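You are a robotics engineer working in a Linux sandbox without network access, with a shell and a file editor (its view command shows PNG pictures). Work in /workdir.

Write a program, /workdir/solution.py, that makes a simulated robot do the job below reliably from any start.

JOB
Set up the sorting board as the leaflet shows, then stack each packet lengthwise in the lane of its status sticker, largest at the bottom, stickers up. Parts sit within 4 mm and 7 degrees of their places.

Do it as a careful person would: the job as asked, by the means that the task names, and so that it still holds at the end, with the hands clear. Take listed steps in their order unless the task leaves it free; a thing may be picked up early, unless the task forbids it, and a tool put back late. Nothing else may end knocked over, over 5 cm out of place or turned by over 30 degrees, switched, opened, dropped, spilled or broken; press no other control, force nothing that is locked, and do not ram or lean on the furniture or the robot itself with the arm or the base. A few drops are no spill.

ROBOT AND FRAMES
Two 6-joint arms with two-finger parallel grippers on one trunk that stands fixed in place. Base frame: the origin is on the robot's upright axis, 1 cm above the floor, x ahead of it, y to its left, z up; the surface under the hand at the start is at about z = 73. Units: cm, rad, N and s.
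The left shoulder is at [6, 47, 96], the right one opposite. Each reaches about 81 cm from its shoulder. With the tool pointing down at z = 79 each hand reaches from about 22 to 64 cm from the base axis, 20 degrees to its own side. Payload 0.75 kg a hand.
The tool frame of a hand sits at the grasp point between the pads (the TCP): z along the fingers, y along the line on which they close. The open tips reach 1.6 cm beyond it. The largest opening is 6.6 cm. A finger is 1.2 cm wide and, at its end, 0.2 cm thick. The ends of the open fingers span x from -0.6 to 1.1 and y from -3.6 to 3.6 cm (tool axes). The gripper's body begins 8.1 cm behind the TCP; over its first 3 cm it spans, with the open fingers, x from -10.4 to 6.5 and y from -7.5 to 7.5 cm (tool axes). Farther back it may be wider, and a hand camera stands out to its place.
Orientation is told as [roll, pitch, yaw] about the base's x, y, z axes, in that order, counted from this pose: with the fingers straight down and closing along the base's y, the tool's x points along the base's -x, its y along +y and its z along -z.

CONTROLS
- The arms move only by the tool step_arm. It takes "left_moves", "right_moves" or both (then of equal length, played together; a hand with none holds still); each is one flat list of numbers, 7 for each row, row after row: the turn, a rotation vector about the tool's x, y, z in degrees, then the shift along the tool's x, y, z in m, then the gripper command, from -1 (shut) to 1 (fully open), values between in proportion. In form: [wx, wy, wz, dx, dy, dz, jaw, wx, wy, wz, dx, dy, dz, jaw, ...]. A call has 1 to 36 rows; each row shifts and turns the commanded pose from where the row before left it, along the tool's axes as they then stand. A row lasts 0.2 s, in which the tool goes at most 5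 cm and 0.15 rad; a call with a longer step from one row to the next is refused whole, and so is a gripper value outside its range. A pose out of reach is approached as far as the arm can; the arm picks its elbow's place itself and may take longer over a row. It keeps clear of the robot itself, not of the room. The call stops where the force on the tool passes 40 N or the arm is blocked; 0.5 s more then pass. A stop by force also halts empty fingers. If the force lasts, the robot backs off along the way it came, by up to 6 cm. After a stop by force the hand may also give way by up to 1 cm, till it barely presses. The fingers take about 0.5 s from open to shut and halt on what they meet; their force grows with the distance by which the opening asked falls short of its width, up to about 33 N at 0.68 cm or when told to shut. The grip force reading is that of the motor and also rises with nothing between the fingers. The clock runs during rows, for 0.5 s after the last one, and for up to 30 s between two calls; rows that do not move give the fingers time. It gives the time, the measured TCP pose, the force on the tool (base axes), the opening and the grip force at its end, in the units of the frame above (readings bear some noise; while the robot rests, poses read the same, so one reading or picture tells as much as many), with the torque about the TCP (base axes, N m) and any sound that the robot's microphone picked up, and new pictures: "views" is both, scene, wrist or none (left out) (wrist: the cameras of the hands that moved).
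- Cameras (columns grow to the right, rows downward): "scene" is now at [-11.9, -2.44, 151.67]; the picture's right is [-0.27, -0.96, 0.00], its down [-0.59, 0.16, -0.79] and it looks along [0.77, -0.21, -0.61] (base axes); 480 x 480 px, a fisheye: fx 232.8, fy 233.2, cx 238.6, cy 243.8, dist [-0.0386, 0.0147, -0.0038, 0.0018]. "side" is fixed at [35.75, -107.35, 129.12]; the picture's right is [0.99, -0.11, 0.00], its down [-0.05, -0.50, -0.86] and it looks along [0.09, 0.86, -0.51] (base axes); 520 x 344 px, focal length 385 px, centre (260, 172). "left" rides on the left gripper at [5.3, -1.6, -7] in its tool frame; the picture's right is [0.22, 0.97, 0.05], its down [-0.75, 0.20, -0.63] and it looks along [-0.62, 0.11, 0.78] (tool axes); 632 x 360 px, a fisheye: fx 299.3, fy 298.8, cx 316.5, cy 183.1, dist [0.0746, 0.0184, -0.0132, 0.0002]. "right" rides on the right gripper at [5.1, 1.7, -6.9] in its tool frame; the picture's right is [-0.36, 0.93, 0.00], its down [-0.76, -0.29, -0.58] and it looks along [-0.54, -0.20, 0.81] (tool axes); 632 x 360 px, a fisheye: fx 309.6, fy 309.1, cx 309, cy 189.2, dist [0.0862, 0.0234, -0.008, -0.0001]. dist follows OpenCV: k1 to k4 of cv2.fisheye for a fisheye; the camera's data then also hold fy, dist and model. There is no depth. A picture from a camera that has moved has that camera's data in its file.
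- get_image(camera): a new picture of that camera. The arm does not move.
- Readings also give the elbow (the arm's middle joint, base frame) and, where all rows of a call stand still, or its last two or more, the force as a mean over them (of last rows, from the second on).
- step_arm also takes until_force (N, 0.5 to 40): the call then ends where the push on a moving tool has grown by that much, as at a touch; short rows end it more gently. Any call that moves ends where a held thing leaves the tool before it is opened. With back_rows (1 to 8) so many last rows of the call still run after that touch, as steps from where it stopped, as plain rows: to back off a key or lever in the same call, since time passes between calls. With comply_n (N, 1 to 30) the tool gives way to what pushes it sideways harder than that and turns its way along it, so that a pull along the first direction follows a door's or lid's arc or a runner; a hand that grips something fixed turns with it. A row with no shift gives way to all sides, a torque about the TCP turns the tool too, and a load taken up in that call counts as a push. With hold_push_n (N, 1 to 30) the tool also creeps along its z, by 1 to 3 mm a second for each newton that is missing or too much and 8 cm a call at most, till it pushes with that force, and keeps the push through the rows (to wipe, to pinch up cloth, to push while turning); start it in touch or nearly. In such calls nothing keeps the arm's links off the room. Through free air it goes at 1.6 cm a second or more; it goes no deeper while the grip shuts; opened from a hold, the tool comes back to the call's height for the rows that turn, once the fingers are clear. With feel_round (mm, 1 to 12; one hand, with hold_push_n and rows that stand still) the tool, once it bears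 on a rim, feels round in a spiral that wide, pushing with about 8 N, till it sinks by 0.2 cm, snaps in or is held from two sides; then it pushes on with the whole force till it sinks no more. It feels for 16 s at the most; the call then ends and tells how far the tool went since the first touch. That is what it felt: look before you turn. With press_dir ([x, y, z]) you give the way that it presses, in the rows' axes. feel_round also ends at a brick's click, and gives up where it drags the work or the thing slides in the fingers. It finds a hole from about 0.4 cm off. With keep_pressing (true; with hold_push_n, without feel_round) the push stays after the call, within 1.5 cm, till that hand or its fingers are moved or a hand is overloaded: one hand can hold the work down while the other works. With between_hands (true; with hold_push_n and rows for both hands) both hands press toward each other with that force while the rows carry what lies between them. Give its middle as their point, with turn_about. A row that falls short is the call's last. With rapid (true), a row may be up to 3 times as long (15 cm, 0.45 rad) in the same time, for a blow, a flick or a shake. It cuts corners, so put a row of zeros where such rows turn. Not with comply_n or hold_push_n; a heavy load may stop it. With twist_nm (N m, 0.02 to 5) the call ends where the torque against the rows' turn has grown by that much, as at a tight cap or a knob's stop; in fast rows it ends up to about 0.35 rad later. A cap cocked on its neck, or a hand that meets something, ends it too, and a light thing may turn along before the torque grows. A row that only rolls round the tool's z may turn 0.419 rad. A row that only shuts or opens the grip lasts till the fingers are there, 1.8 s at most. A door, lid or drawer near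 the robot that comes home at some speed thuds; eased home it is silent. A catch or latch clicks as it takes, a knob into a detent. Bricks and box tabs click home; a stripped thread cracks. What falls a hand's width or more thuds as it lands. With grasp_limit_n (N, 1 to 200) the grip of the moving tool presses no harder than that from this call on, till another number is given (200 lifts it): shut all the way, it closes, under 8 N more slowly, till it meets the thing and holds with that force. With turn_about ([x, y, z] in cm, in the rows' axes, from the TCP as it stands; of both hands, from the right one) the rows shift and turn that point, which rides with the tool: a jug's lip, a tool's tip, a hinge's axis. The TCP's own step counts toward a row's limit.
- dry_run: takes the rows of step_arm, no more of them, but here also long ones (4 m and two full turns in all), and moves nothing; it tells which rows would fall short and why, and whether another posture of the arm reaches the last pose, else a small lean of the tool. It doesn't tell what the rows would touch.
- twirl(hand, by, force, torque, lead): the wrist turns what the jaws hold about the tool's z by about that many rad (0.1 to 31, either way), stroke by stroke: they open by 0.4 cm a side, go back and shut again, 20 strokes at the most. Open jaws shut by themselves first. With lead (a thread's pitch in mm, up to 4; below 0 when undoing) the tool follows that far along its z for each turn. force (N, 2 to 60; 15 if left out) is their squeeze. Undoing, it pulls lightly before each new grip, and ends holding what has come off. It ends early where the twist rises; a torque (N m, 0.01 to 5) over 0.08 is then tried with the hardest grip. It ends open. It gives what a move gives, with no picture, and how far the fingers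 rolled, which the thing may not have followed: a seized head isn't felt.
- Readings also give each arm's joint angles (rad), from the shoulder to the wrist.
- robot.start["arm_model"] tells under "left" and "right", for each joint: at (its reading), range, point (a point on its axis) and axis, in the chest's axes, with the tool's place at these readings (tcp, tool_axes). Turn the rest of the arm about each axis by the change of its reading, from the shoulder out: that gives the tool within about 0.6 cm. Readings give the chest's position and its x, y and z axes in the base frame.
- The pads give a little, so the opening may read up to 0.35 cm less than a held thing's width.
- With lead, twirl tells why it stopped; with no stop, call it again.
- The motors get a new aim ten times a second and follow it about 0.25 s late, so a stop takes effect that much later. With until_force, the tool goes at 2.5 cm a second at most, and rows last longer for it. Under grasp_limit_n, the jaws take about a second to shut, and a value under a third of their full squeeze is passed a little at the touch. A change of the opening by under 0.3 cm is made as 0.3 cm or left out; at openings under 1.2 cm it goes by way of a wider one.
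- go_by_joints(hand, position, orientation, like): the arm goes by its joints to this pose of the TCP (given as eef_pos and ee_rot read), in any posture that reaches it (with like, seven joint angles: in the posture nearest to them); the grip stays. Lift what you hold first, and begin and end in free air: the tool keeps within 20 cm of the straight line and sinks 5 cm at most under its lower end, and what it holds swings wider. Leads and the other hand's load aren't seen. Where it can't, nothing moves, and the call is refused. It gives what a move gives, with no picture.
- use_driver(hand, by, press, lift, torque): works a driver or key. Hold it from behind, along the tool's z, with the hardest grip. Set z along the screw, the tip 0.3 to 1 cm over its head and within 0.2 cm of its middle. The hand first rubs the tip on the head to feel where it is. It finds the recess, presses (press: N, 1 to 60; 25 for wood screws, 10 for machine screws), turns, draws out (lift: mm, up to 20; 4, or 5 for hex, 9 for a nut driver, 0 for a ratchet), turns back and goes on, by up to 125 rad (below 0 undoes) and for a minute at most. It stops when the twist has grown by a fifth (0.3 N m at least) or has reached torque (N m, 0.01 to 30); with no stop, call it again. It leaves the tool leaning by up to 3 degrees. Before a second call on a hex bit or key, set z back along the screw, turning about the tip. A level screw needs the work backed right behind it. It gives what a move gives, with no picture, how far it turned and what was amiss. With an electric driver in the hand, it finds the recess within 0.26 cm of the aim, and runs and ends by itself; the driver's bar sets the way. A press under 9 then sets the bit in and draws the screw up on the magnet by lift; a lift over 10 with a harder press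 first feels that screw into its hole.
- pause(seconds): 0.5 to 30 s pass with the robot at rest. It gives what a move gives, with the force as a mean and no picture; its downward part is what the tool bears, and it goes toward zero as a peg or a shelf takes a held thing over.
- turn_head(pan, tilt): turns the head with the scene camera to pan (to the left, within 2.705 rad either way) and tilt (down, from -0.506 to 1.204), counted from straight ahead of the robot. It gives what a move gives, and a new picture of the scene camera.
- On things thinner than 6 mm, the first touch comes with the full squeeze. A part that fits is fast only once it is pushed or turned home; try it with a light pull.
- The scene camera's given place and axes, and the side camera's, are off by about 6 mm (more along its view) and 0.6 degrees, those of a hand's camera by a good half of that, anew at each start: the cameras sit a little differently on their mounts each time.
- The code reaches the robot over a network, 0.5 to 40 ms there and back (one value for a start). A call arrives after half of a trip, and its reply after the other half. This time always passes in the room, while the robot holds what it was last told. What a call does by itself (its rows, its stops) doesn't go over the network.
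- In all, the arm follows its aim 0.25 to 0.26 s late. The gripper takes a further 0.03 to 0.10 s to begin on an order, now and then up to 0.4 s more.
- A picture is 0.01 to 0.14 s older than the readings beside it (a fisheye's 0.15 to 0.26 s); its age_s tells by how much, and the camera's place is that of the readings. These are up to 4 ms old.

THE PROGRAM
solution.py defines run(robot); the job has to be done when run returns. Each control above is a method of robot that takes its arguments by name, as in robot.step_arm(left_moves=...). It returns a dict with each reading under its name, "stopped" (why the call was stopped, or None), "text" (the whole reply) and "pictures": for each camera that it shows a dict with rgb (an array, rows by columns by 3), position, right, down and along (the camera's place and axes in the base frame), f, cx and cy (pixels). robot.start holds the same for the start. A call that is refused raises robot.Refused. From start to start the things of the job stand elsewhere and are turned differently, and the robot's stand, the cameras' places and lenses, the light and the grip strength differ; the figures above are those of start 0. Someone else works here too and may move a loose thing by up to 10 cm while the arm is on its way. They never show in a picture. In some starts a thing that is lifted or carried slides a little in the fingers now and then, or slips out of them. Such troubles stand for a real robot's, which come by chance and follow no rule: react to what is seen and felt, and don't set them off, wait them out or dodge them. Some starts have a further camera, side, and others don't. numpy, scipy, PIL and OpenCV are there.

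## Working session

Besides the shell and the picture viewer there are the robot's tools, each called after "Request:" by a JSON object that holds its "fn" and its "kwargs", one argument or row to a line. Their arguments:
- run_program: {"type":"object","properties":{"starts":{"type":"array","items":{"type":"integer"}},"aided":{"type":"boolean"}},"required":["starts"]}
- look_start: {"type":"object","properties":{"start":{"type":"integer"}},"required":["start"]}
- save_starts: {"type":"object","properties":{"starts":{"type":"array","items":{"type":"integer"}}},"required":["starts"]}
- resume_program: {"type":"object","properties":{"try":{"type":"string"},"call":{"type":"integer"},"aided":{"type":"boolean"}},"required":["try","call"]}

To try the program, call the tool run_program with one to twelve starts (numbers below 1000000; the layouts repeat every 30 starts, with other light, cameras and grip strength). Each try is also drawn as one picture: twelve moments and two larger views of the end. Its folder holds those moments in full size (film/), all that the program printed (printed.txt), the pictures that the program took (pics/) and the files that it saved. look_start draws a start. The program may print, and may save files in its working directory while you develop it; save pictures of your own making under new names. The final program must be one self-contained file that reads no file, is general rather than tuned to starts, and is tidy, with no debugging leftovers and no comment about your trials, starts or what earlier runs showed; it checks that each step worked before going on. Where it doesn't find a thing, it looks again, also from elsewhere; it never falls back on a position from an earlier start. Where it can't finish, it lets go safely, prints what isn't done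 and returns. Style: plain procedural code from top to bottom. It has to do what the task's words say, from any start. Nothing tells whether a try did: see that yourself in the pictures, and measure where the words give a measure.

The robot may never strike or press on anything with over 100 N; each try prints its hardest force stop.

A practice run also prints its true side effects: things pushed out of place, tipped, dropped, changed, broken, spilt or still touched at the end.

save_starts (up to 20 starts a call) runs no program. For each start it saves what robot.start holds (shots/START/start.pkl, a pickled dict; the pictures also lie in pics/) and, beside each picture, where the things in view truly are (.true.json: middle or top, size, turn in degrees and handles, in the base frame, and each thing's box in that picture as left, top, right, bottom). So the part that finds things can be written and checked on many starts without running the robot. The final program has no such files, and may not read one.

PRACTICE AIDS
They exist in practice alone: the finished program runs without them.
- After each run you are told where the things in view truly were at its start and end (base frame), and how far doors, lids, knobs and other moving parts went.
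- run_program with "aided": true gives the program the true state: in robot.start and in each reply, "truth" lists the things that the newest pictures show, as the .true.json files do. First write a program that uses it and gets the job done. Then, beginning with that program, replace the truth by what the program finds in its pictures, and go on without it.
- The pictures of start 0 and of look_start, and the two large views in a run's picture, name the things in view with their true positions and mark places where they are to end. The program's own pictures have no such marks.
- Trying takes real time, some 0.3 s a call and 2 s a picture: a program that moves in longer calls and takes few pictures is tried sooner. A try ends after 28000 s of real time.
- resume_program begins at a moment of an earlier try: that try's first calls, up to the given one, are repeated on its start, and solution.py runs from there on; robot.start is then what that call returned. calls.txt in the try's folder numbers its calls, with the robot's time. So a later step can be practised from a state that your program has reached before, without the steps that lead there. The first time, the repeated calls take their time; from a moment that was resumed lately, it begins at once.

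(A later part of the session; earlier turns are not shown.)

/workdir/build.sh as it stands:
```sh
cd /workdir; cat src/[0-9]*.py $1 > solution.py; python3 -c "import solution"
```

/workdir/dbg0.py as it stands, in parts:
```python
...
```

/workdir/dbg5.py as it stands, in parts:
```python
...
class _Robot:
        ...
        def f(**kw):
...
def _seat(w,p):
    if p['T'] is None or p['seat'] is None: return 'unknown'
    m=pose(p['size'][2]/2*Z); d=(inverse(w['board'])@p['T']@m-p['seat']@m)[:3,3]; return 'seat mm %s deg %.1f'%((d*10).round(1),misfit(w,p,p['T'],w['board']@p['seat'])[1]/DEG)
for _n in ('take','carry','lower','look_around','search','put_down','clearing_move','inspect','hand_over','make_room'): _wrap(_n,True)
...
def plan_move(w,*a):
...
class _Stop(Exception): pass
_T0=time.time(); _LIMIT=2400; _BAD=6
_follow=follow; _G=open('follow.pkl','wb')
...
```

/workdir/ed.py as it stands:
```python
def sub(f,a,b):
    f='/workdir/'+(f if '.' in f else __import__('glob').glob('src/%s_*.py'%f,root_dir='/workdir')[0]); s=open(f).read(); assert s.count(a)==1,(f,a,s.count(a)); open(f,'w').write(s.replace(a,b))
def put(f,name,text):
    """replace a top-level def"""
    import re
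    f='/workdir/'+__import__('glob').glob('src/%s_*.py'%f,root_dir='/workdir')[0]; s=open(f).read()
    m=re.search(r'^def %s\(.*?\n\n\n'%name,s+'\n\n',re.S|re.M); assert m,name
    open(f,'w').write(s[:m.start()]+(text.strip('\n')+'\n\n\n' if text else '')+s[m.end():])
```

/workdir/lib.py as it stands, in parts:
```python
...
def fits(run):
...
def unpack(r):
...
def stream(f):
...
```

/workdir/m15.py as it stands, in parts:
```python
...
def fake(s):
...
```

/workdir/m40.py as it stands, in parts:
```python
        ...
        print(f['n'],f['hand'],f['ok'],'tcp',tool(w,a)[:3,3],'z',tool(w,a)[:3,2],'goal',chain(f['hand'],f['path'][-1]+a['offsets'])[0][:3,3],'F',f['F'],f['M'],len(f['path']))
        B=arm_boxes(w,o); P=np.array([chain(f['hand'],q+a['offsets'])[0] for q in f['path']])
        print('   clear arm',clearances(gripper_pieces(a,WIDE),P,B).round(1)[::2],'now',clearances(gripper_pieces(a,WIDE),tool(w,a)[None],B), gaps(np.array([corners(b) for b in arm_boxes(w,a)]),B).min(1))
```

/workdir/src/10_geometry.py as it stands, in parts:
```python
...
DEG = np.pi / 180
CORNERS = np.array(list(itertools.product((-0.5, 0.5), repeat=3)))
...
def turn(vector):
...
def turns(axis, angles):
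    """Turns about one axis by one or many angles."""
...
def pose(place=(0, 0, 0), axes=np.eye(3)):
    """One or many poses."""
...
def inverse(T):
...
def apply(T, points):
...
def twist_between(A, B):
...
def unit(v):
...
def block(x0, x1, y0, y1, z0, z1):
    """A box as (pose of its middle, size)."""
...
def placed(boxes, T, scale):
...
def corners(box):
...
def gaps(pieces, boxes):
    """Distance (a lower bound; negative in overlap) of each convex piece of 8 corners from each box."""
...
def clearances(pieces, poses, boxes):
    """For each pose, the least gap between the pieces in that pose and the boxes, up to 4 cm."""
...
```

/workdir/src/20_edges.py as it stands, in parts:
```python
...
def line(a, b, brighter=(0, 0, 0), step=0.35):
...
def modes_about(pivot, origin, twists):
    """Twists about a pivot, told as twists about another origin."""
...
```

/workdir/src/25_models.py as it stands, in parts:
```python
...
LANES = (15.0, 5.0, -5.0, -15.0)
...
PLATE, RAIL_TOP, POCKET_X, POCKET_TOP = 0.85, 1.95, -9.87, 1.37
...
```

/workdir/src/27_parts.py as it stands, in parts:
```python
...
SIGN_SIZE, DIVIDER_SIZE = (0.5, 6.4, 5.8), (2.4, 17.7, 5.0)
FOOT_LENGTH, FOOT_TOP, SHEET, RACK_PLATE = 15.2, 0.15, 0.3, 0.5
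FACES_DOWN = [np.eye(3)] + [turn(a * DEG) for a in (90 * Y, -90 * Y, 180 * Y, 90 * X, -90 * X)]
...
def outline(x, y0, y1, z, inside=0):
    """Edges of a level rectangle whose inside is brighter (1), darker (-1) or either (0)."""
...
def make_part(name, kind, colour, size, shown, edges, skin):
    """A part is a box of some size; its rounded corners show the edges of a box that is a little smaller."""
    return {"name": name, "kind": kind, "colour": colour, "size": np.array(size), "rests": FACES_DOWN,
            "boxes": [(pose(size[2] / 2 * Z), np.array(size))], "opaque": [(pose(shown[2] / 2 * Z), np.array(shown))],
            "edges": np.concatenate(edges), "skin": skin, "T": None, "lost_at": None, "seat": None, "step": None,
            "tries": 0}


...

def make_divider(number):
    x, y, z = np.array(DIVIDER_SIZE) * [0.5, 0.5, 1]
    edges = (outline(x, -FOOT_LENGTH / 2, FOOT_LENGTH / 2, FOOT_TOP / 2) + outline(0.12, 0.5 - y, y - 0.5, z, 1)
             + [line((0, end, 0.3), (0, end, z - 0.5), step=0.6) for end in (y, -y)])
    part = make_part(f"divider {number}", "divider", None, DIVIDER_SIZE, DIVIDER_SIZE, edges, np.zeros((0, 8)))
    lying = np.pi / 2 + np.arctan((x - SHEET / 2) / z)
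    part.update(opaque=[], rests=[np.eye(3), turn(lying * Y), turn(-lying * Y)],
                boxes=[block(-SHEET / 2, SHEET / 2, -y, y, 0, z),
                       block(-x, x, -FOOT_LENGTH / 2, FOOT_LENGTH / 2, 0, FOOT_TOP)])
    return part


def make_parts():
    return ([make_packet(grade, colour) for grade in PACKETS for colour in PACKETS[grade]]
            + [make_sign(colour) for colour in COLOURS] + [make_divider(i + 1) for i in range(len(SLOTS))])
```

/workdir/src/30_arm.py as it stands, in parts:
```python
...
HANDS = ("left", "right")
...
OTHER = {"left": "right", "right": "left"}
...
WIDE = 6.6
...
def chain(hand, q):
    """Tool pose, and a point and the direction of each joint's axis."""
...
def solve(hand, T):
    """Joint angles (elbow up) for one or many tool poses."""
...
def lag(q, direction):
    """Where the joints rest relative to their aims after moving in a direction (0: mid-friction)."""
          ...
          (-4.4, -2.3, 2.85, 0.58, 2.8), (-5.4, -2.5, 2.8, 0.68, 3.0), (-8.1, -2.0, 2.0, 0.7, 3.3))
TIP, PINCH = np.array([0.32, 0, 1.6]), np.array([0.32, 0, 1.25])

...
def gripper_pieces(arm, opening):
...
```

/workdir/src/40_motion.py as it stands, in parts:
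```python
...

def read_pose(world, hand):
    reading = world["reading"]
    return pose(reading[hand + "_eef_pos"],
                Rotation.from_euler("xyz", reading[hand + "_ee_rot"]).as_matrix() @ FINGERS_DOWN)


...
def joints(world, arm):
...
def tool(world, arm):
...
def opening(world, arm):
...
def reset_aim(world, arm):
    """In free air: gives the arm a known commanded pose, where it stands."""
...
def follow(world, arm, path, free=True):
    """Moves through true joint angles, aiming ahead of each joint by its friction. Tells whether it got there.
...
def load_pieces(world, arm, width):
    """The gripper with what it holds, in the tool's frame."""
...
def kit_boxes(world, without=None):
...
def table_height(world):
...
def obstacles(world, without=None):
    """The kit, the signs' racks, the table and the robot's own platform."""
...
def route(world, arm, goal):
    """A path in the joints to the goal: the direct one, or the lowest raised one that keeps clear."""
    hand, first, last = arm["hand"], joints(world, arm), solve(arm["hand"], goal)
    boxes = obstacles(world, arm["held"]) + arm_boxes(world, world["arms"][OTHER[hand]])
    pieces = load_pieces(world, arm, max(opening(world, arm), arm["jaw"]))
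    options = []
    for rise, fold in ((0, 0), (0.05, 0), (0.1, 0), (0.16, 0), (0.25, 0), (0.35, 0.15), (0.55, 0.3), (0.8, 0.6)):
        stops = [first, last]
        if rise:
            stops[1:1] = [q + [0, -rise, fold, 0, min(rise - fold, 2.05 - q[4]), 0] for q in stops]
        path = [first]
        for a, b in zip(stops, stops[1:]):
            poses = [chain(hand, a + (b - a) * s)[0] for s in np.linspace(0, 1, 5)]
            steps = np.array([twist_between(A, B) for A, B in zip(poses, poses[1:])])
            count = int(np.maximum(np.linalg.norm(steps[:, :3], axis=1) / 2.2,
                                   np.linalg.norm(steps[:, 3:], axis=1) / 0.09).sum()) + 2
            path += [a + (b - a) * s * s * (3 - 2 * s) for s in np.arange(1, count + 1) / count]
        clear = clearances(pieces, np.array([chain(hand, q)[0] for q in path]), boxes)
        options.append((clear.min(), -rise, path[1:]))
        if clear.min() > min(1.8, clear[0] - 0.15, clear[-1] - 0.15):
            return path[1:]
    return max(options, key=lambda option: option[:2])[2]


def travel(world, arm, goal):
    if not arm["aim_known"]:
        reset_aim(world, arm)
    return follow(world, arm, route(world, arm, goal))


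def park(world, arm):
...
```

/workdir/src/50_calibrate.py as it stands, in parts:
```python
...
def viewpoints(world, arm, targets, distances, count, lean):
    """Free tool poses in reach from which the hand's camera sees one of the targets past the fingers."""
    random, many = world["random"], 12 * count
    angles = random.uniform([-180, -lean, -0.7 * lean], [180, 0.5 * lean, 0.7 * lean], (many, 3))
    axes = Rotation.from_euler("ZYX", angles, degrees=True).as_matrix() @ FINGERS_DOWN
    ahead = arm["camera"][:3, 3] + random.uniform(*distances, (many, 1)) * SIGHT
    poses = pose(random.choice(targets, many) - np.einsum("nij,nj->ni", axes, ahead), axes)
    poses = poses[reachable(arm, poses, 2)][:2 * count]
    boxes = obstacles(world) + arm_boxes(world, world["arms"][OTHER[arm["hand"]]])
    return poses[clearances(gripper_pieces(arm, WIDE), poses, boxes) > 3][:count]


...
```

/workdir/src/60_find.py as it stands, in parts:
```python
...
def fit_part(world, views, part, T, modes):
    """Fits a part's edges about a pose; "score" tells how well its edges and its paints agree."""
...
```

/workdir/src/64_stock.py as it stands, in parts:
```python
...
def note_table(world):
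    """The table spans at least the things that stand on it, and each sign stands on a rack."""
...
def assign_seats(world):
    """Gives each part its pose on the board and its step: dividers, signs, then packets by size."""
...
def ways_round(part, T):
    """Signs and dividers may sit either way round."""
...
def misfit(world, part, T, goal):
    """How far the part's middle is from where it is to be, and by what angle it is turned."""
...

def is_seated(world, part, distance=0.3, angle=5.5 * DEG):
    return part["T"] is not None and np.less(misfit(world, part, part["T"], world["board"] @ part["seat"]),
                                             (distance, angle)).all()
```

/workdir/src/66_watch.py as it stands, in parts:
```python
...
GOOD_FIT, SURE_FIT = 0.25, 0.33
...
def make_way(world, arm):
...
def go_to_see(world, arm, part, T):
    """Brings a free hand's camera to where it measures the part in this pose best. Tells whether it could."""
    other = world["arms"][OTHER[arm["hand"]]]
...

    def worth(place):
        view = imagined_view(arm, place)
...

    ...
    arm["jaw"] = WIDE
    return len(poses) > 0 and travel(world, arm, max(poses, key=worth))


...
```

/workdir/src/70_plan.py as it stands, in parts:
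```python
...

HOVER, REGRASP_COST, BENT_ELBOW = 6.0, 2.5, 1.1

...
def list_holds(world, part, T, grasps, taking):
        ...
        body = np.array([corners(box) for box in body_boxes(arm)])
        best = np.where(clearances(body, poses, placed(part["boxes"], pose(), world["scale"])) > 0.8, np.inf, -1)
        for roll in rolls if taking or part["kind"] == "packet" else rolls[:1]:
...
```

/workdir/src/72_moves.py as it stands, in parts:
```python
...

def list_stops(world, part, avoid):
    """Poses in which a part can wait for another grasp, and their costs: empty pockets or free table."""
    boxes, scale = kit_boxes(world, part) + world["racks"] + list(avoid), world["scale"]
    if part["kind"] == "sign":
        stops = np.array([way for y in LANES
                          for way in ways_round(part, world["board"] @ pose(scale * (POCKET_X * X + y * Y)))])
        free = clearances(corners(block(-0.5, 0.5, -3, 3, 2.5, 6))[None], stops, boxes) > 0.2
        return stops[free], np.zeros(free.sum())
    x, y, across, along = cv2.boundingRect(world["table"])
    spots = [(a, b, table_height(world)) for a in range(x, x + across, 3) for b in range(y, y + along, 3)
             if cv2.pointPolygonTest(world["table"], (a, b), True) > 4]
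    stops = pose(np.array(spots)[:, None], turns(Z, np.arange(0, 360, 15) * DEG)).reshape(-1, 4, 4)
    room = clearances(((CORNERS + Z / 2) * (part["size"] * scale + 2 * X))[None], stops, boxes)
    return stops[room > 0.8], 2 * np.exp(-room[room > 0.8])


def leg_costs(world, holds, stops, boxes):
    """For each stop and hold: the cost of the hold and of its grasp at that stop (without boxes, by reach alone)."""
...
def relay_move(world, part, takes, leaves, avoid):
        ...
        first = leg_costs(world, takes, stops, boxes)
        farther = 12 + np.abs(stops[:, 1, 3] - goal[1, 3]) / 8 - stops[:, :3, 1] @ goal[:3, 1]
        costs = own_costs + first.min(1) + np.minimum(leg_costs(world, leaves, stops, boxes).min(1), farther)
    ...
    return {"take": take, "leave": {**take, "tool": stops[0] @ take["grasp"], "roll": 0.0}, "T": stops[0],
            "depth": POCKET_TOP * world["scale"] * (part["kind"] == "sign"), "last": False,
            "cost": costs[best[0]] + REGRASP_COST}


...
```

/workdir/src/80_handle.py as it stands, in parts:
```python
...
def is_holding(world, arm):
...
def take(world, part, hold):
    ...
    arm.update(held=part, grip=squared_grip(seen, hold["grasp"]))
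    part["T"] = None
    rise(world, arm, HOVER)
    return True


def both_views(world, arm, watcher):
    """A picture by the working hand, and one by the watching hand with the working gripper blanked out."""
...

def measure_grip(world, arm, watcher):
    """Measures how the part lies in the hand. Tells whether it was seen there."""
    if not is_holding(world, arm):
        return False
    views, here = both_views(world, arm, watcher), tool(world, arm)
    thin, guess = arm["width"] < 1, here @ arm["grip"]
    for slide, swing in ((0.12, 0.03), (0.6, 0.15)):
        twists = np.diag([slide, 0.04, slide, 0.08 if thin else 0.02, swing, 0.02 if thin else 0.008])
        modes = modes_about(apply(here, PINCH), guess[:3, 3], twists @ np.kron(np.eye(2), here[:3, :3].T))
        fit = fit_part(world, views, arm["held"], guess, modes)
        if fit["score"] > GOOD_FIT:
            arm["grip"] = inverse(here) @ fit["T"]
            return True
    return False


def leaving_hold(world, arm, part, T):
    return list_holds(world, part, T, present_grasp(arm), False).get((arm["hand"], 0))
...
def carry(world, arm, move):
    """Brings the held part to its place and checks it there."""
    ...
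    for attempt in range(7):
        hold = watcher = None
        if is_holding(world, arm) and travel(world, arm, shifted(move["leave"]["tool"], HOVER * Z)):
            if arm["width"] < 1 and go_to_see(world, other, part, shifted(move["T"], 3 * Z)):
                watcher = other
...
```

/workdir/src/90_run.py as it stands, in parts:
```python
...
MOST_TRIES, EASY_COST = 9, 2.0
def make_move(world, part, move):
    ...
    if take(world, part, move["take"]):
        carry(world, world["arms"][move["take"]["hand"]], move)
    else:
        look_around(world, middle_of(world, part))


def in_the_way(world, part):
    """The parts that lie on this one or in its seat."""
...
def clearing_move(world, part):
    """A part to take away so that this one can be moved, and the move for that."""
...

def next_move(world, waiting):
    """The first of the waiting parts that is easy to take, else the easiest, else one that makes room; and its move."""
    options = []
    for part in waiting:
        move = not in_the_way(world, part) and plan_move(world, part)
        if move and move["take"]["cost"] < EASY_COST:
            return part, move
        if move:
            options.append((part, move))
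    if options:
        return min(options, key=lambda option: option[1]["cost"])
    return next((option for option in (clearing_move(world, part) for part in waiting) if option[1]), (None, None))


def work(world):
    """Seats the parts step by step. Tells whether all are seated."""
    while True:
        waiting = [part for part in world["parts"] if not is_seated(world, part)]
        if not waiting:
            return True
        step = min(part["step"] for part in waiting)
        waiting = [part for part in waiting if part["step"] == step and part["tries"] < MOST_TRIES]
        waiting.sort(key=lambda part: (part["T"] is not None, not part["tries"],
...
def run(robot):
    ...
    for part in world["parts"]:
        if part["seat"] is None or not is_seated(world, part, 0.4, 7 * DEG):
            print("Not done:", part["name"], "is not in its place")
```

View /workdir/v/a.png

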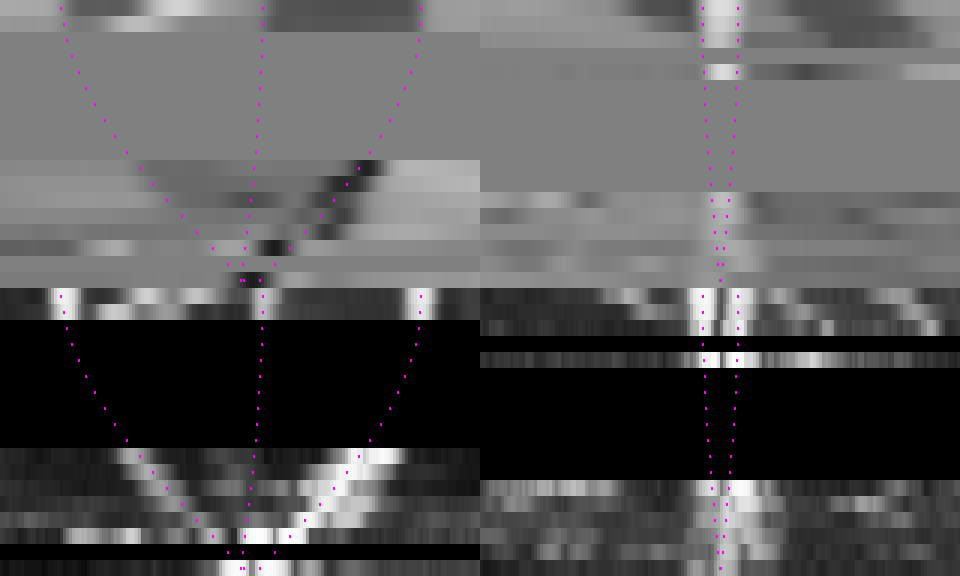

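```bash
cd /workdir && cat > m49.py <<'E'
from lib import *
import sys
def variant(k):
    p=make_divider(1); x,y,z=1.2,8.85,5.0; h=FOOT_LENGTH/2
    if k==0: return p
    t={1:.3,2:.3,3:.25,4:.3,5:.3}[k]
    E=outline(x,-h,h,t)+outline(x,-h,h,0,-(k>=4))+outline(.12 if k<5 else .14,.5-y,y-.5,z,1)+[line((0,e,.3),(0,e,z-.5),step=.6 if k<5 else .3) for e in (y,-y)]
    if k==2: E+=[line((s,-h,t),(s,h,t),step=.6) for s in (.15,-.15)]
    p['edges']=np.concatenate(E); p['opaque']=[block(-x,x,-h,h,0,t)]+[block(-.15,.15,-h,h,t,t+.15)]*(k==2); return p
R=[[r for r in fits(run) if 'divider' in r['name']] for run in ('016_start30','016_start31','016_start32','016_start33')]
for k in map(int,sys.argv[1:]):
  q=variant(k); S=[]; D=[]; Zs=[]; C=[]
  for F in R:
    prev=None
    for r in F:
      w,V,p=unpack(r); p.update(edges=q['edges'],opaque=q['opaque']); M=r['modes']; hand=abs(np.linalg.norm(M[0,:3])-.12)<1e-3
      if hand:
        o=[fit_part(w,V,p,r['T'],M*np.array(s)[:,None]) for s in ([1.7,1,1.7,1,1.7,1],[5,1,5,1,5,1])]; f=max(o,key=lambda f:f['support']); S.append(f['support'])
        D.append(np.linalg.norm(o[0]['T'][:3,3]-o[1]['T'][:3,3])>.15)
        if prev is not None and prev[0]==r['n']-1 and prev[2]==1: C.append((inverse(prev[1])@inverse(r['T'])@f['T'])[:3,3])
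        prev=(r['n'],inverse(r['fit']['T'])@f['T'],prev[2]+1 if prev and prev[0]==r['n']-1 else 1)
      elif len(V)>1 and abs(r['T'][2,3]-w['board'][2,3])<.4: Zs.append(fit_part(w,V,p,r['T'],M*np.array([1,1,3,1,1,1])[:,None])['T'][2,3]-w['board'][2,3])
  print(k,'sup %.3f disagree %.2f'%(np.mean(S),np.mean(D)),'repeat',np.abs(C).mean(0)*10,len(C),'z %.1f sd %.1f'%(10*np.mean(Zs),10*np.std(Zs)),flush=True)
E
(OMP_NUM_THREADS=1 python3 m49.py 0 1 2 > a.txt &  OMP_NUM_THREADS=1 python3 m49.py 3 4 5 > b.txt; wait); sort a.txt b.txt
```

```text
0 sup 0.544 disagree 0.18 repeat [0.491 0.651 1.562] 18 z 0.5 sd 1.0
1 sup 0.604 disagree 0.15 repeat [0.068 0.779 0.729] 18 z 0.2 sd 0.9
2 sup 0.584 disagree 0.09 repeat [0.057 0.743 0.563] 18 z 0.1 sd 0.9
3 sup 0.620 disagree 0.13 repeat [0.082 0.486 0.922] 18 z 0.3 sd 0.9
4 sup 0.601 disagree 0.11 repeat [0.083 0.695 0.751] 18 z 0.2 sd 0.9
5 sup 0.597 disagree 0.07 repeat [0.076 0.538 0.7  ] 18 z 0.2 sd 0.9
```

```bash
cd /workdir && cat > m50.py <<'E'
from lib import *
for s,n in ((30,420),(31,715)):
  for f in stream('runs/016_start%d/follow.pkl'%s):
    if n-4<=f['n']<=n:
        g=f['path'][-1]; print(f['n'],f['hand'],g.round(2),'want',((g-f['q0'])*1e3).round(),'got',((f['q1']-f['q0'])*1e3).round(),'e',((f['q1']-f['aim1'])*1e3).round(),'miss',(f['miss']*1e3).round())
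  print(lag(g,1)*1e3,lag(g,-1)*1e3)
# lag residuals
R=[]
for s in (30,31,32,33):
  for f in stream('runs/016_start%d/follow.pkl'%s):
    if f['ok'] and f['free'] and f['known']:
        P=np.r_[[f['q0']],f['path']]; d=P[-1]-P[max(0,len(P)-4)]; R.append((s,f['hand'],f['q1'],np.where((np.abs(d)>.002)&(np.abs(f['q1']-f['q0'])>.001),np.sign(d),0),f['q1']-f['aim1'],f['held'],len(P)))
for j in range(6):
  o=[]
  for s in (30,31,32,33):
    for h in HANDS:
      for d in (1,-1):
        e=[(r[4]-lag(r[2],r[3]))[j]*1e3 for r in R if r[0]==s and r[1]==h and r[3][j]==d]; o.append('%4.1f/%.1f'%(np.median(e),1.48*np.median(np.abs(e-np.median(e)))))
  print(j,' '.join(o))
E
python3 m50.py
```

```text
416 right [ 0.37  0.93  1.   -0.04  1.2   0.25] want [ -9.   9.   5.   6. -25. -11.] got [ -9.   8.   3.  10. -25.  -9.] e [ 5. 10. -2.  0.  5.  5.] miss [ 2.  6.  1. -1.  1. -0.]
417 right [ 0.37  0.93  1.   -0.03  1.2   0.25] want [-1.  1.  2. -2.  1. -2.] got [-0. -0. 10. -1. -3. -3.] e [ 2.  9.  8.  5. -6.  2.] miss [1. 5. 0. 1. 1. 0.]
418 right [ 0.37  0.93  1.01 -0.03  1.19  0.25] want [-1. -2. -3. -0. -2.  0.] got [  0.  -1. -13.  -2.  -3.   1.] e [ 2. 57.  7. -1.  2.  1.] miss [ 1.  5.  3.  1.  0. -0.]
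419 right [ 0.37  0.93  1.   -0.04  1.2   0.25] want [-0.  1.  6.  0.  5.  0.] got [-1.  0. 14.  2.  7. -2.] e [ 1.  9.  7.  3. -3. -3.] miss [ 1.  5. -0.  1. -0. -0.]
420 right [ 0.37  0.93  1.01 -0.03  1.2   0.25] want [-0. -1. -5.  0. -4.  0.] got [ -2.   1. -27.   0.   2.  -2.] e [-0. 58. -6.  1. 10. -3.] miss [ 1.  5.  2.  1.  0. -0.]
[-3.5    4.862 -0.728 -3.2   -4.    -3.4  ] [ 3.5   51.078 14.205  3.2    4.     3.4  ]
711 left [-0.78  1.07  0.64  0.2   1.08 -0.86] want [  0.  14.   6.   4. -22.  -5.] got [  1.  23.  -3.   1. -12.  -3.] e [ 1. 12. -0. -4.  9.  5.] miss [-0. -3.  9.  1. -6. -1.]
712 left [-0.78  1.07  0.63  0.2   1.09 -0.86] want [-1. -4. -3.  0. -1.  0.] got [ -5.   3. -54.  -3.  21.  -0.] e [ -1.  60. -30.  -2.  23.   0.] miss [-0. -0.  6.  1. -3.  0.]
713 left [-0.78  1.09  0.59  0.2   1.12 -0.86] want [ 4. 11. 13.  2.  9.  2.] got [  0.  32. -17.   3.  35.   0.] e [ -8.  28. -28.  -1.  24.  -5.] miss [-1.  2.  2.  1.  1.  0.]
714 left [-0.78  1.11  0.56  0.2   1.14 -0.86] want [ 2. -5. -3.  2. -2.  2.] got [  2.  -2. -17.   4.  -2.   2.] e [-6. 63. -1. -0.  8. -4.] miss [-2.  6. -1.  1.  4. -0.]
715 left [-0.79  1.11  0.55  0.21  1.15 -0.86] want [-1.  1.  6.  1.  6.  2.] got [ -1.  -2.  28.  -0. -11.   1.] e [  2.   9.  18.   1. -16.  -4.] miss [-2.  6. -5.  1.  4. -0.]
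[-3.5    5.516 -0.42  -3.2   -4.    -3.4  ] [ 3.5   53.723 14.859  3.2    4.     3.4  ]
0  0.3/2.8 -0.4/1.8  0.9/1.7 -1.6/1.8  1.1/2.2 -0.6/1.5  1.2/1.5 -1.3/2.0 -0.1/1.6 -0.7/0.9  0.3/1.4 -0.1/1.7 -0.0/1.7 -0.2/1.0  1.8/2.5  0.6/2.1
1  2.2/2.9  1.5/3.7  2.5/3.5  1.3/4.0  2.3/3.8  0.1/4.1  2.1/3.9  2.7/3.2  3.8/2.9 -0.5/2.8  0.9/2.7  2.5/2.3  3.9/2.9  2.0/2.2 -1.9/8.7 -0.9/8.4
2 -0.8/4.6  0.2/6.4 -0.7/5.5 -0.0/5.6  0.4/4.0  0.9/6.9  1.1/6.0 -1.7/6.0  0.3/3.9 -2.4/8.5 -1.1/2.8  0.6/4.0 -3.0/4.5 -3.1/5.4 -0.1/7.3 -3.9/7.1
3  0.3/4.2  0.3/2.9  0.3/3.3 -0.5/2.3  1.0/3.5 -0.2/3.2  2.4/3.4 -0.9/3.8  2.4/2.5  0.3/4.5  0.8/3.5  0.2/3.7  0.1/2.7  1.6/4.1  0.6/4.9 -0.9/6.1
4  1.4/4.2 -0.7/3.8  1.5/4.7 -1.1/4.9  0.8/5.1 -0.8/5.1  1.6/5.2  0.1/4.6 -0.5/3.9 -0.5/5.6  1.5/4.4 -0.8/3.8  0.2/3.4  1.5/4.3  2.9/4.5  0.1/4.1
5 -0.3/5.0  0.2/3.8  0.4/3.1 -0.1/3.3  1.3/3.9 -0.3/4.0  0.6/3.5 -0.3/4.5  0.2/2.7  0.9/4.1 -0.1/4.0 -0.1/3.9 -1.4/4.0  0.3/4.2 -1.5/4.7  0.5/5.4
```

```bash
cd /workdir && cat > e1.py <<'E'
from ed import *
sub('25',"15.2, 0.15, 0.3, 0.5","15.2, 0.27, 0.3, 0.5")
put('27','make_divider','''
def make_divider(number):
    x, y, z = np.array(DIVIDER_SIZE) * [0.5, 0.5, 1]
    half, lying = FOOT_LENGTH / 2, np.pi / 2 + np.arctan((x - SHEET / 2) / z)
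    edges = (outline(x, -half, half, 0) + outline(x, -half, half, FOOT_TOP) + outline(0.13, 0.5 - y, y - 0.5, z, 1)
             + [line((0, end, 0.3), (0, end, z - 0.5), step=0.3) for end in (y, -y)]
             + [line((face, -half, FOOT_TOP), (face, half, FOOT_TOP), step=0.8) for face in (SHEET / 2, -SHEET / 2)])
    foot = block(-x, x, -half, half, 0, FOOT_TOP)
    part = make_part(f"divider {number}", "divider", None, DIVIDER_SIZE, DIVIDER_SIZE, edges, np.zeros((0, 8)))
    part.update(boxes=[block(-SHEET / 2, SHEET / 2, -y, y, 0, z), foot],
                opaque=[block(-SHEET / 2, SHEET / 2, -half, half, 0, 1.6 * FOOT_TOP), foot],
                rests=[np.eye(3), turn(lying * Y), turn(-lying * Y)])
    return part
''')
sub('27','''"tries": 0}''','''"tries": 0, "accepted": False}''')
put('40','settle','''
def settle(world, arm, goal, points, tolerance, tries=6):
    """Nudges the joints until points of the tool lie within a tolerance (x, y, z) of their goal.

    The tolerance widens with each try. The shoulder, which sticks most, rests unless it is needed.
    """
    for attempt in range(tries + 1):
        q = joints(world, arm)
        T, pivots, axes = chain(arm["hand"], q)
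        error = (apply(goal, points) - apply(T, points)) / tolerance
        if np.abs(error).max() < 1 + 0.04 * attempt ** 2 or attempt == tries:
            return np.abs(error).max() < 2.5
        rate = (np.cross(axes[:, None], apply(T, points) - pivots[:, None]) / tolerance).reshape(6, -1)
        for _ in range(2):
            nudge = np.linalg.solve(rate @ rate.T + np.eye(6) / 0.012 ** 2, rate @ error.ravel())
            rate[1] *= abs(nudge[1]) > 0.0025
        if not follow(world, arm, [q + nudge]):
            return False
''')
put('40','arm_boxes','''
def link_boxes(hand, q):
    """The upper arm and the forearm."""
    points, boxes = chain(hand, q)[1], []
    for a, b in ((points[1], points[2]), (points[2], points[4])):
        along, across = unit(b - a), unit(np.cross(Z, points[4] - points[1]))
        boxes.append((pose((a + b) / 2, np.c_[along, across, np.cross(along, across)]), np.array([38.0, 10, 10])))
    return boxes


def arm_boxes(world, arm):
    """The room that an arm takes; with a load, also the room that it needs to lower that."""
    T = tool(world, arm)
    boxes = placed(HAND_BOXES, T, 1) + link_boxes(arm["hand"], joints(world, arm))
    if arm["held"]:
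        boxes += placed(arm["held"]["boxes"], T @ arm["grip"], world["scale"])
        boxes += placed(boxes, pose(-HOVER * Z), 1)
    return boxes


def room_for(world, arm, postures, width):
    """For each posture, the least gap between the hand and anything else, or between the two arms."""
    hand, other = arm["hand"], arm_boxes(world, world["arms"][OTHER[arm["hand"]]])
    poses = np.array([chain(hand, q)[0] for q in postures])
    forearms = np.array([corners(link_boxes(hand, q)[1]) for q in postures])
    return np.minimum(clearances(load_pieces(world, arm, width), poses, obstacles(world, arm["held"]) + other),
                      gaps(forearms, other).min(1))
''')
sub('30',"TIP, PINCH =","HAND_BOXES = [block(-3, 7, -6, 6, -8, 1.6), block(-10.4, 7, -7.5, 7.5, -15, -8), block(-4, 4, -4, 4, -24, -15)]\nTIP, PINCH =")
sub('40','''    boxes = obstacles(world, arm["held"]) + arm_boxes(world, world["arms"][OTHER[hand]])
    pieces = load_pieces(world, arm, max(opening(world, arm), arm["jaw"]))
''','')
sub('40','''clear = clearances(pieces, np.array([chain(hand, q)[0] for q in path]), boxes)''','''clear = room_for(world, arm, path, max(opening(world, arm), arm["jaw"]))''')
sub('40','''    """A path in the joints to the goal: the direct one, or the lowest raised one that keeps clear."""''','''    """A path in the joints to the goal, raised no more than it needs to be, and whether it keeps clear."""''')
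sub('40','''            return path[1:]
    return max(options, key=lambda option: option[:2])[2]''','''            return path[1:], True
    room, _, path = max(options, key=lambda option: option[:2])
    return path, room > 1''')
put('40','travel','''
def travel(world, arm, goal):
    if not arm["aim_known"]:
        reset_aim(world, arm)
    return follow(world, arm, route(world, arm, goal)[0])
''')
sub('40',"def read_pose","HOVER = 6.0\n\n\ndef read_pose")
sub('70',"HOVER, REGRASP_COST, BENT_ELBOW = 6.0, 2.5, 1.1","REGRASP_COST, BENT_ELBOW = 2.5, 1.1")
sub('50','''    boxes = obstacles(world) + arm_boxes(world, world["arms"][OTHER[arm["hand"]]])
    return poses[clearances(gripper_pieces(arm, WIDE), poses, boxes) > 3][:count]''','''    return poses[room_for(world, arm, solve(arm["hand"], poses), WIDE) > 3][:count] if len(poses) else poses''')
sub('66','''    return len(poses) > 0 and travel(world, arm, max(poses, key=worth))''','''    for place in sorted(poses, key=worth, reverse=True)[:8]:
        if route(world, arm, place)[1]:
            return travel(world, arm, place)
    return False''')
sub('70','''        best = np.where(clearances(body, poses, placed(part["boxes"], pose(), world["scale"])) > 0.8, np.inf, -1)''','''        room = clearances(body, poses, placed(part["boxes"], pose(), world["scale"]))
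        best = np.where((room > 0.8) | (arm["held"] is part), np.inf, -1)''')
put('80','measure_grip','''
def measure_grip(world, arm, watcher):
    """Measures how the part lies in the hand, where it may have slid. Tells whether it was seen there."""
    if not is_holding(world, arm):
        return False
    views, here = both_views(world, arm, watcher), tool(world, arm)
    thin, guess, fits = arm["width"] < 1, here @ arm["grip"], []
    for slide, swing in ((0.15, 0.04), (0.35, 0.07), (0.7, 0.16)):
        twists = np.diag([slide, 0.04, slide, 0.08 if thin else 0.03, swing, 0.02 if thin else 0.008])
        modes = modes_about(apply(here, PINCH), guess[:3, 3], twists @ np.kron(np.eye(2), here[:3, :3].T))
        fit = fit_part(world, views, arm["held"], guess, modes)
        fits.append((fit["score"] - 0.03 * slide, fit["T"]))
    score, T = max(fits, key=lambda fit: fit[0])
    if score > GOOD_FIT:
        arm["grip"] = inverse(here) @ T
    return score > GOOD_FIT
''')
sub('80','''        hold = watcher = None
''','''        hold = watcher = None
        make_way(world, arm)
''')
sub('80','''    part["T"] = None
''','''    part.update(T=None, accepted=False)
''')
put('64','misfit','')
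put('64','is_seated','''
def is_near_seat(world, part, distance, angle=5.5 * DEG):
    if part["T"] is None:
        return False
    middle = pose(part["size"][2] * world["scale"] / 2 * Z)
    twists = [twist_between(way @ middle, part["T"] @ middle) for way in ways_round(part, world["board"] @ part["seat"])]
    return any(np.linalg.norm(t[:3] * [1, 1, 0.6]) < distance and np.linalg.norm(t[3:]) < angle for t in twists)


def is_seated(world, part):
    """A part that was accepted counts as seated until it is clearly out of place."""
    return is_near_seat(world, part, 0.35 if part["accepted"] else 0.22)
''')
sub('90','''        carry(world, world["arms"][move["take"]["hand"]], move)
''','''        carry(world, world["arms"][move["take"]["hand"]], move)
        part["accepted"] = is_near_seat(world, part, 0.21 + 0.025 * part["tries"])
''')
put('90','next_move','''
def next_move(world, waiting):
    """The part to move next, and its move.

    A sign that needs an empty pocket on its way goes first. Otherwise it is the first part that is easy
    to take, else the easiest, else one that makes room.
    """
    options = []
    for part in waiting:
        move = not in_the_way(world, part) and plan_move(world, part)
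        if not move:
            continue
        if part["kind"] == "sign" and not part["tries"]:
            if not move["last"] and move["cost"] < DETOUR_COST:
                return part, move
        elif move["take"]["cost"] < EASY_COST:
            return part, move
        options.append((part, move))
    if options:
        return min(options, key=lambda option: option[1]["cost"])
    return next((option for option in (clearing_move(world, part) for part in waiting) if option[1]), (None, None))
''')
sub('90',"not is_seated(world, part, 0.4, 7 * DEG)","not is_near_seat(world, part, 0.4, 7 * DEG)")
sub('72',"farther = 12 +","farther = DETOUR_COST +")
sub('70',"REGRASP_COST, BENT_ELBOW = 2.5, 1.1","REGRASP_COST, DETOUR_COST, BENT_ELBOW = 2.5, 12.0, 1.1")
put('72','list_stops','''
def list_stops(world, part, avoid):
    """Poses in which a part can wait for another grasp, and their costs: free table, for a sign rather a pocket."""
    boxes, scale = kit_boxes(world, part) + world["racks"] + list(avoid), world["scale"]
    x, y, across, along = cv2.boundingRect(world["table"])
    spots = [(a, b, table_height(world)) for a in range(x, x + across, 3) for b in range(y, y + along, 3)
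             if cv2.pointPolygonTest(world["table"], (a, b), True) > 4]
    stops = pose(np.array(spots)[:, None], turns(Z, np.arange(0, 360, 15) * DEG)).reshape(-1, 4, 4)
    room = clearances(((CORNERS + Z / 2) * (part["size"] * scale + 2 * X))[None], stops, boxes)
    stops, costs = stops[room > 0.8], 2 * np.exp(-room[room > 0.8])
    if part["kind"] != "sign":
        return stops, costs
    pockets = np.array([way for y in LANES
                        for way in ways_round(part, world["board"] @ pose(scale * (POCKET_X * X + y * Y)))])
    empty = clearances(corners(block(-0.5, 0.5, -3, 3, 2.5, 6))[None], pockets, boxes) > 0.2
    return np.r_[stops, pockets[empty]], np.r_[costs + 0.7 * DETOUR_COST, np.zeros(empty.sum())]
''')
sub('72','''"depth": POCKET_TOP * world["scale"] * (part["kind"] == "sign")''','''"depth": POCKET_TOP * world["scale"] * (stops[0, 2, 3] > table_height(world))''')
sub('dbg5.py',"misfit(w,p,p['T'],w['board']@p['seat'])[1]/DEG","min(np.linalg.norm(twist_between(x,p['T'])[3:]) for x in ways_round(p,w['board']@p['seat']))/DEG")
sub('dbg5.py',"_LIMIT=2400","_LIMIT=3200")
E
python3 e1.py; cat > m18.py <<'E'
from m15 import *
for s in range(int(sys.argv[1]),int(sys.argv[2])):
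    w=fake(s); note_table(w); assign_seats(w); t0=time.time(); out=[]; w['parts']=[p for p in w['parts'] if p['T'] is not None]
    def make_move(w,p,m):
        p['tries']+=1; p['T']=m['T']; c=m['take']['cost']+m['leave']['cost']*m['last']
        if c>4 or (p['kind']!='packet' and not m['last']): out.append(''.join(x[0] for x in p['name'].split())+':'+m['take']['hand'][0]+'%.0f'%c+('' if m['last'] else 'H' if 'receive' in m else 'P' if m['depth'] else 'T'))
    print(s,work(w),sum(p['tries'] for p in w['parts']),'%.0fs'%(time.time()-t0),' '.join(out),flush=True)
E
(OMP_NUM_THREADS=1 python3 m18.py 0 15 > a.txt &  OMP_NUM_THREADS=1 python3 m18.py 15 30 > b.txt; wait); cat a.txt b.txt
```

```text
Traceback (most recent call last):
  File "/workdir/e1.py", line 2, in <module>
    sub('25',"15.2, 0.15, 0.3, 0.5","15.2, 0.27, 0.3, 0.5")
    ~~~^^^^^^^^^^^^^^^^^^^^^^^^^^^^^^^^^^^^^^^^^^^^^^^^^^^^
  File "/workdir/ed.py", line 2, in sub
    f='/workdir/'+(f if '.' in f else __import__('glob').glob('src/%s_*.py'%f,root_dir='/workdir')[0]); s=open(f).read(); assert s.count(a)==1,(f,a,s.count(a)); open(f,'w').write(s.replace(a,b))
                                                                                                                                 ^^^^^^^^^^^^^
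AssertionError: ('/workdir/src/25_models.py', '15.2, 0.15, 0.3, 0.5', 0)
Traceback (most recent call last):
  File "/workdir/src/40_motion.py", line 40, in reset_aim
    world["reading"] = world["robot"].go_by_joints(
                       ^^^^^^^^^^^^^^^^^^^^^^^^^^^
AttributeError: type object 'R' has no attribute 'go_by_joints'

During handling of the above exception, another exception occurred:

Traceback (most recent call last):
  File "/workdir/m18.py", line 7, in <module>
    print(s,work(w),sum(p['tries'] for p in w['parts']),'%.0fs'%(time.time()-t0),' '.join(out),flush=True)
            ~~~~^^^
  File "/workdir/src/90_run.py", line 74, in work
    make_move(world, part, move)
    ~~~~~~~~~^^^^^^^^^^^^^^^^^^^
  File "/workdir/src/90_run.py", line 8, in make_move
    if take(world, part, move["take"]):
       ~~~~^^^^^^^^^^^^^^^^^^^^^^^^^^^
  File "/workdir/src/80_handle.py", line 34, in take
    make_way(world, arm)
    ~~~~~~~~^^^^^^^^^^^^
  File "/workdir/src/66_watch.py", line 8, in make_way
    park(world, world["arms"][OTHER[arm["hand"]]])
    ~~~~^^^^^^^^^^^^^^^^^^^^^^^^^^^^^^^^^^^^^^^^^^
  File "/workdir/src/40_motion.py", line 192, in park
    travel(world, arm, goal)
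    ~~~~~~^^^^^^^^^^^^^^^^^^
  File "/workdir/src/40_motion.py", line 185, in travel
    reset_aim(world, arm)
    ~~~~~~~~~^^^^^^^^^^^^
  File "/workdir/src/40_motion.py", line 43, in reset_aim
    except world["robot"].Refused:
           ^^^^^^^^^^^^^^^^^^^^^^
AttributeError: type object 'R' has no attribute 'Refused'
Traceback (most recent call last):
  File "/workdir/src/40_motion.py", line 40, in reset_aim
    world["reading"] = world["robot"].go_by_joints(
                       ^^^^^^^^^^^^^^^^^^^^^^^^^^^
AttributeError: type object 'R' has no attribute 'go_by_joints'

During handling of the above exception, another exception occurred:

Traceback (most recent call last):
  File "/workdir/m18.py", line 7, in <module>
    print(s,work(w),sum(p['tries'] for p in w['parts']),'%.0fs'%(time.time()-t0),' '.join(out),flush=True)
            ~~~~^^^
  File "/workdir/src/90_run.py", line 74, in work
    make_move(world, part, move)
    ~~~~~~~~~^^^^^^^^^^^^^^^^^^^
  File "/workdir/src/90_run.py", line 8, in make_move
    if take(world, part, move["take"]):
       ~~~~^^^^^^^^^^^^^^^^^^^^^^^^^^^
  File "/workdir/src/80_handle.py", line 34, in take
    make_way(world, arm)
    ~~~~~~~~^^^^^^^^^^^^
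  File "/workdir/src/66_watch.py", line 8, in make_way
    park(world, world["arms"][OTHER[arm["hand"]]])
    ~~~~^^^^^^^^^^^^^^^^^^^^^^^^^^^^^^^^^^^^^^^^^^
  File "/workdir/src/40_motion.py", line 192, in park
    travel(world, arm, goal)
    ~~~~~~^^^^^^^^^^^^^^^^^^
  File "/workdir/src/40_motion.py", line 185, in travel
    reset_aim(world, arm)
    ~~~~~~~~~^^^^^^^^^^^^
  File "/workdir/src/40_motion.py", line 43, in reset_aim
    except world["robot"].Refused:
           ^^^^^^^^^^^^^^^^^^^^^^
AttributeError: type object 'R' has no attribute 'Refused'
```

```bash
cd /workdir && sed -i "2s/'25'/'27'/" e1.py && python3 e1.py && sed -i 's/^    print(s,work/    sys.modules["lib"].make_move=make_move; print(s,work/' m18.py && (OMP_NUM_THREADS=1 python3 m18.py 0 15 > a.txt 2>&1 &  OMP_NUM_THREADS=1 python3 m18.py 15 30 > b.txt 2>&1; wait); tail -n 15 a.txt b.txt
```

```text
==> a.txt <==
0 True 22 10s rs:l0P gs:l0P
1 True 22 10s 
2 True 20 8s gs:l2P
3 True 24 9s rs:l3P ys:l5
4 True 22 10s 
5 True 19 8s ys:r0P mgp:l4
6 True 20 8s gs:l0P
7 True 21 9s bs:l1P
8 True 24 14s gs:l1P bs:l5 ys:r6 mrp:l4T
9 True 23 13s 
10 True 21 12s rs:l2P
11 True 21 10s rs:l0P
12 True 21 10s rs:l1P gs:l0P
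13 True 24 12s rs:l3P gs:l6P
14 True 20 9s 

==> b.txt <==
15 True 19 7s rs:l1P
16 True 22 9s bs:r2P
17 True 20 8s rs:l0P lyp:r4
18 True 20 8s gs:l4
19 True 20 9s 
20 True 19 9s 
21 True 24 12s bs:l4
22 True 21 11s rs:l1P
23 True 18 9s 
24 True 21 12s rs:l1P
25 True 20 9s rs:l0P
26 True 21 10s rs:l0P gs:l1P
27 True 21 11s rs:l1P
28 True 19 9s 
29 True 20 9s rs:l0P
```

```bash
cd /workdir && sh build.sh "dbg0.py dbg5.py"; free -m | head -2
```

```text
               total        used        free      shared  buff/cache   available
Mem:            3984         375        3199          13         639        3609
```

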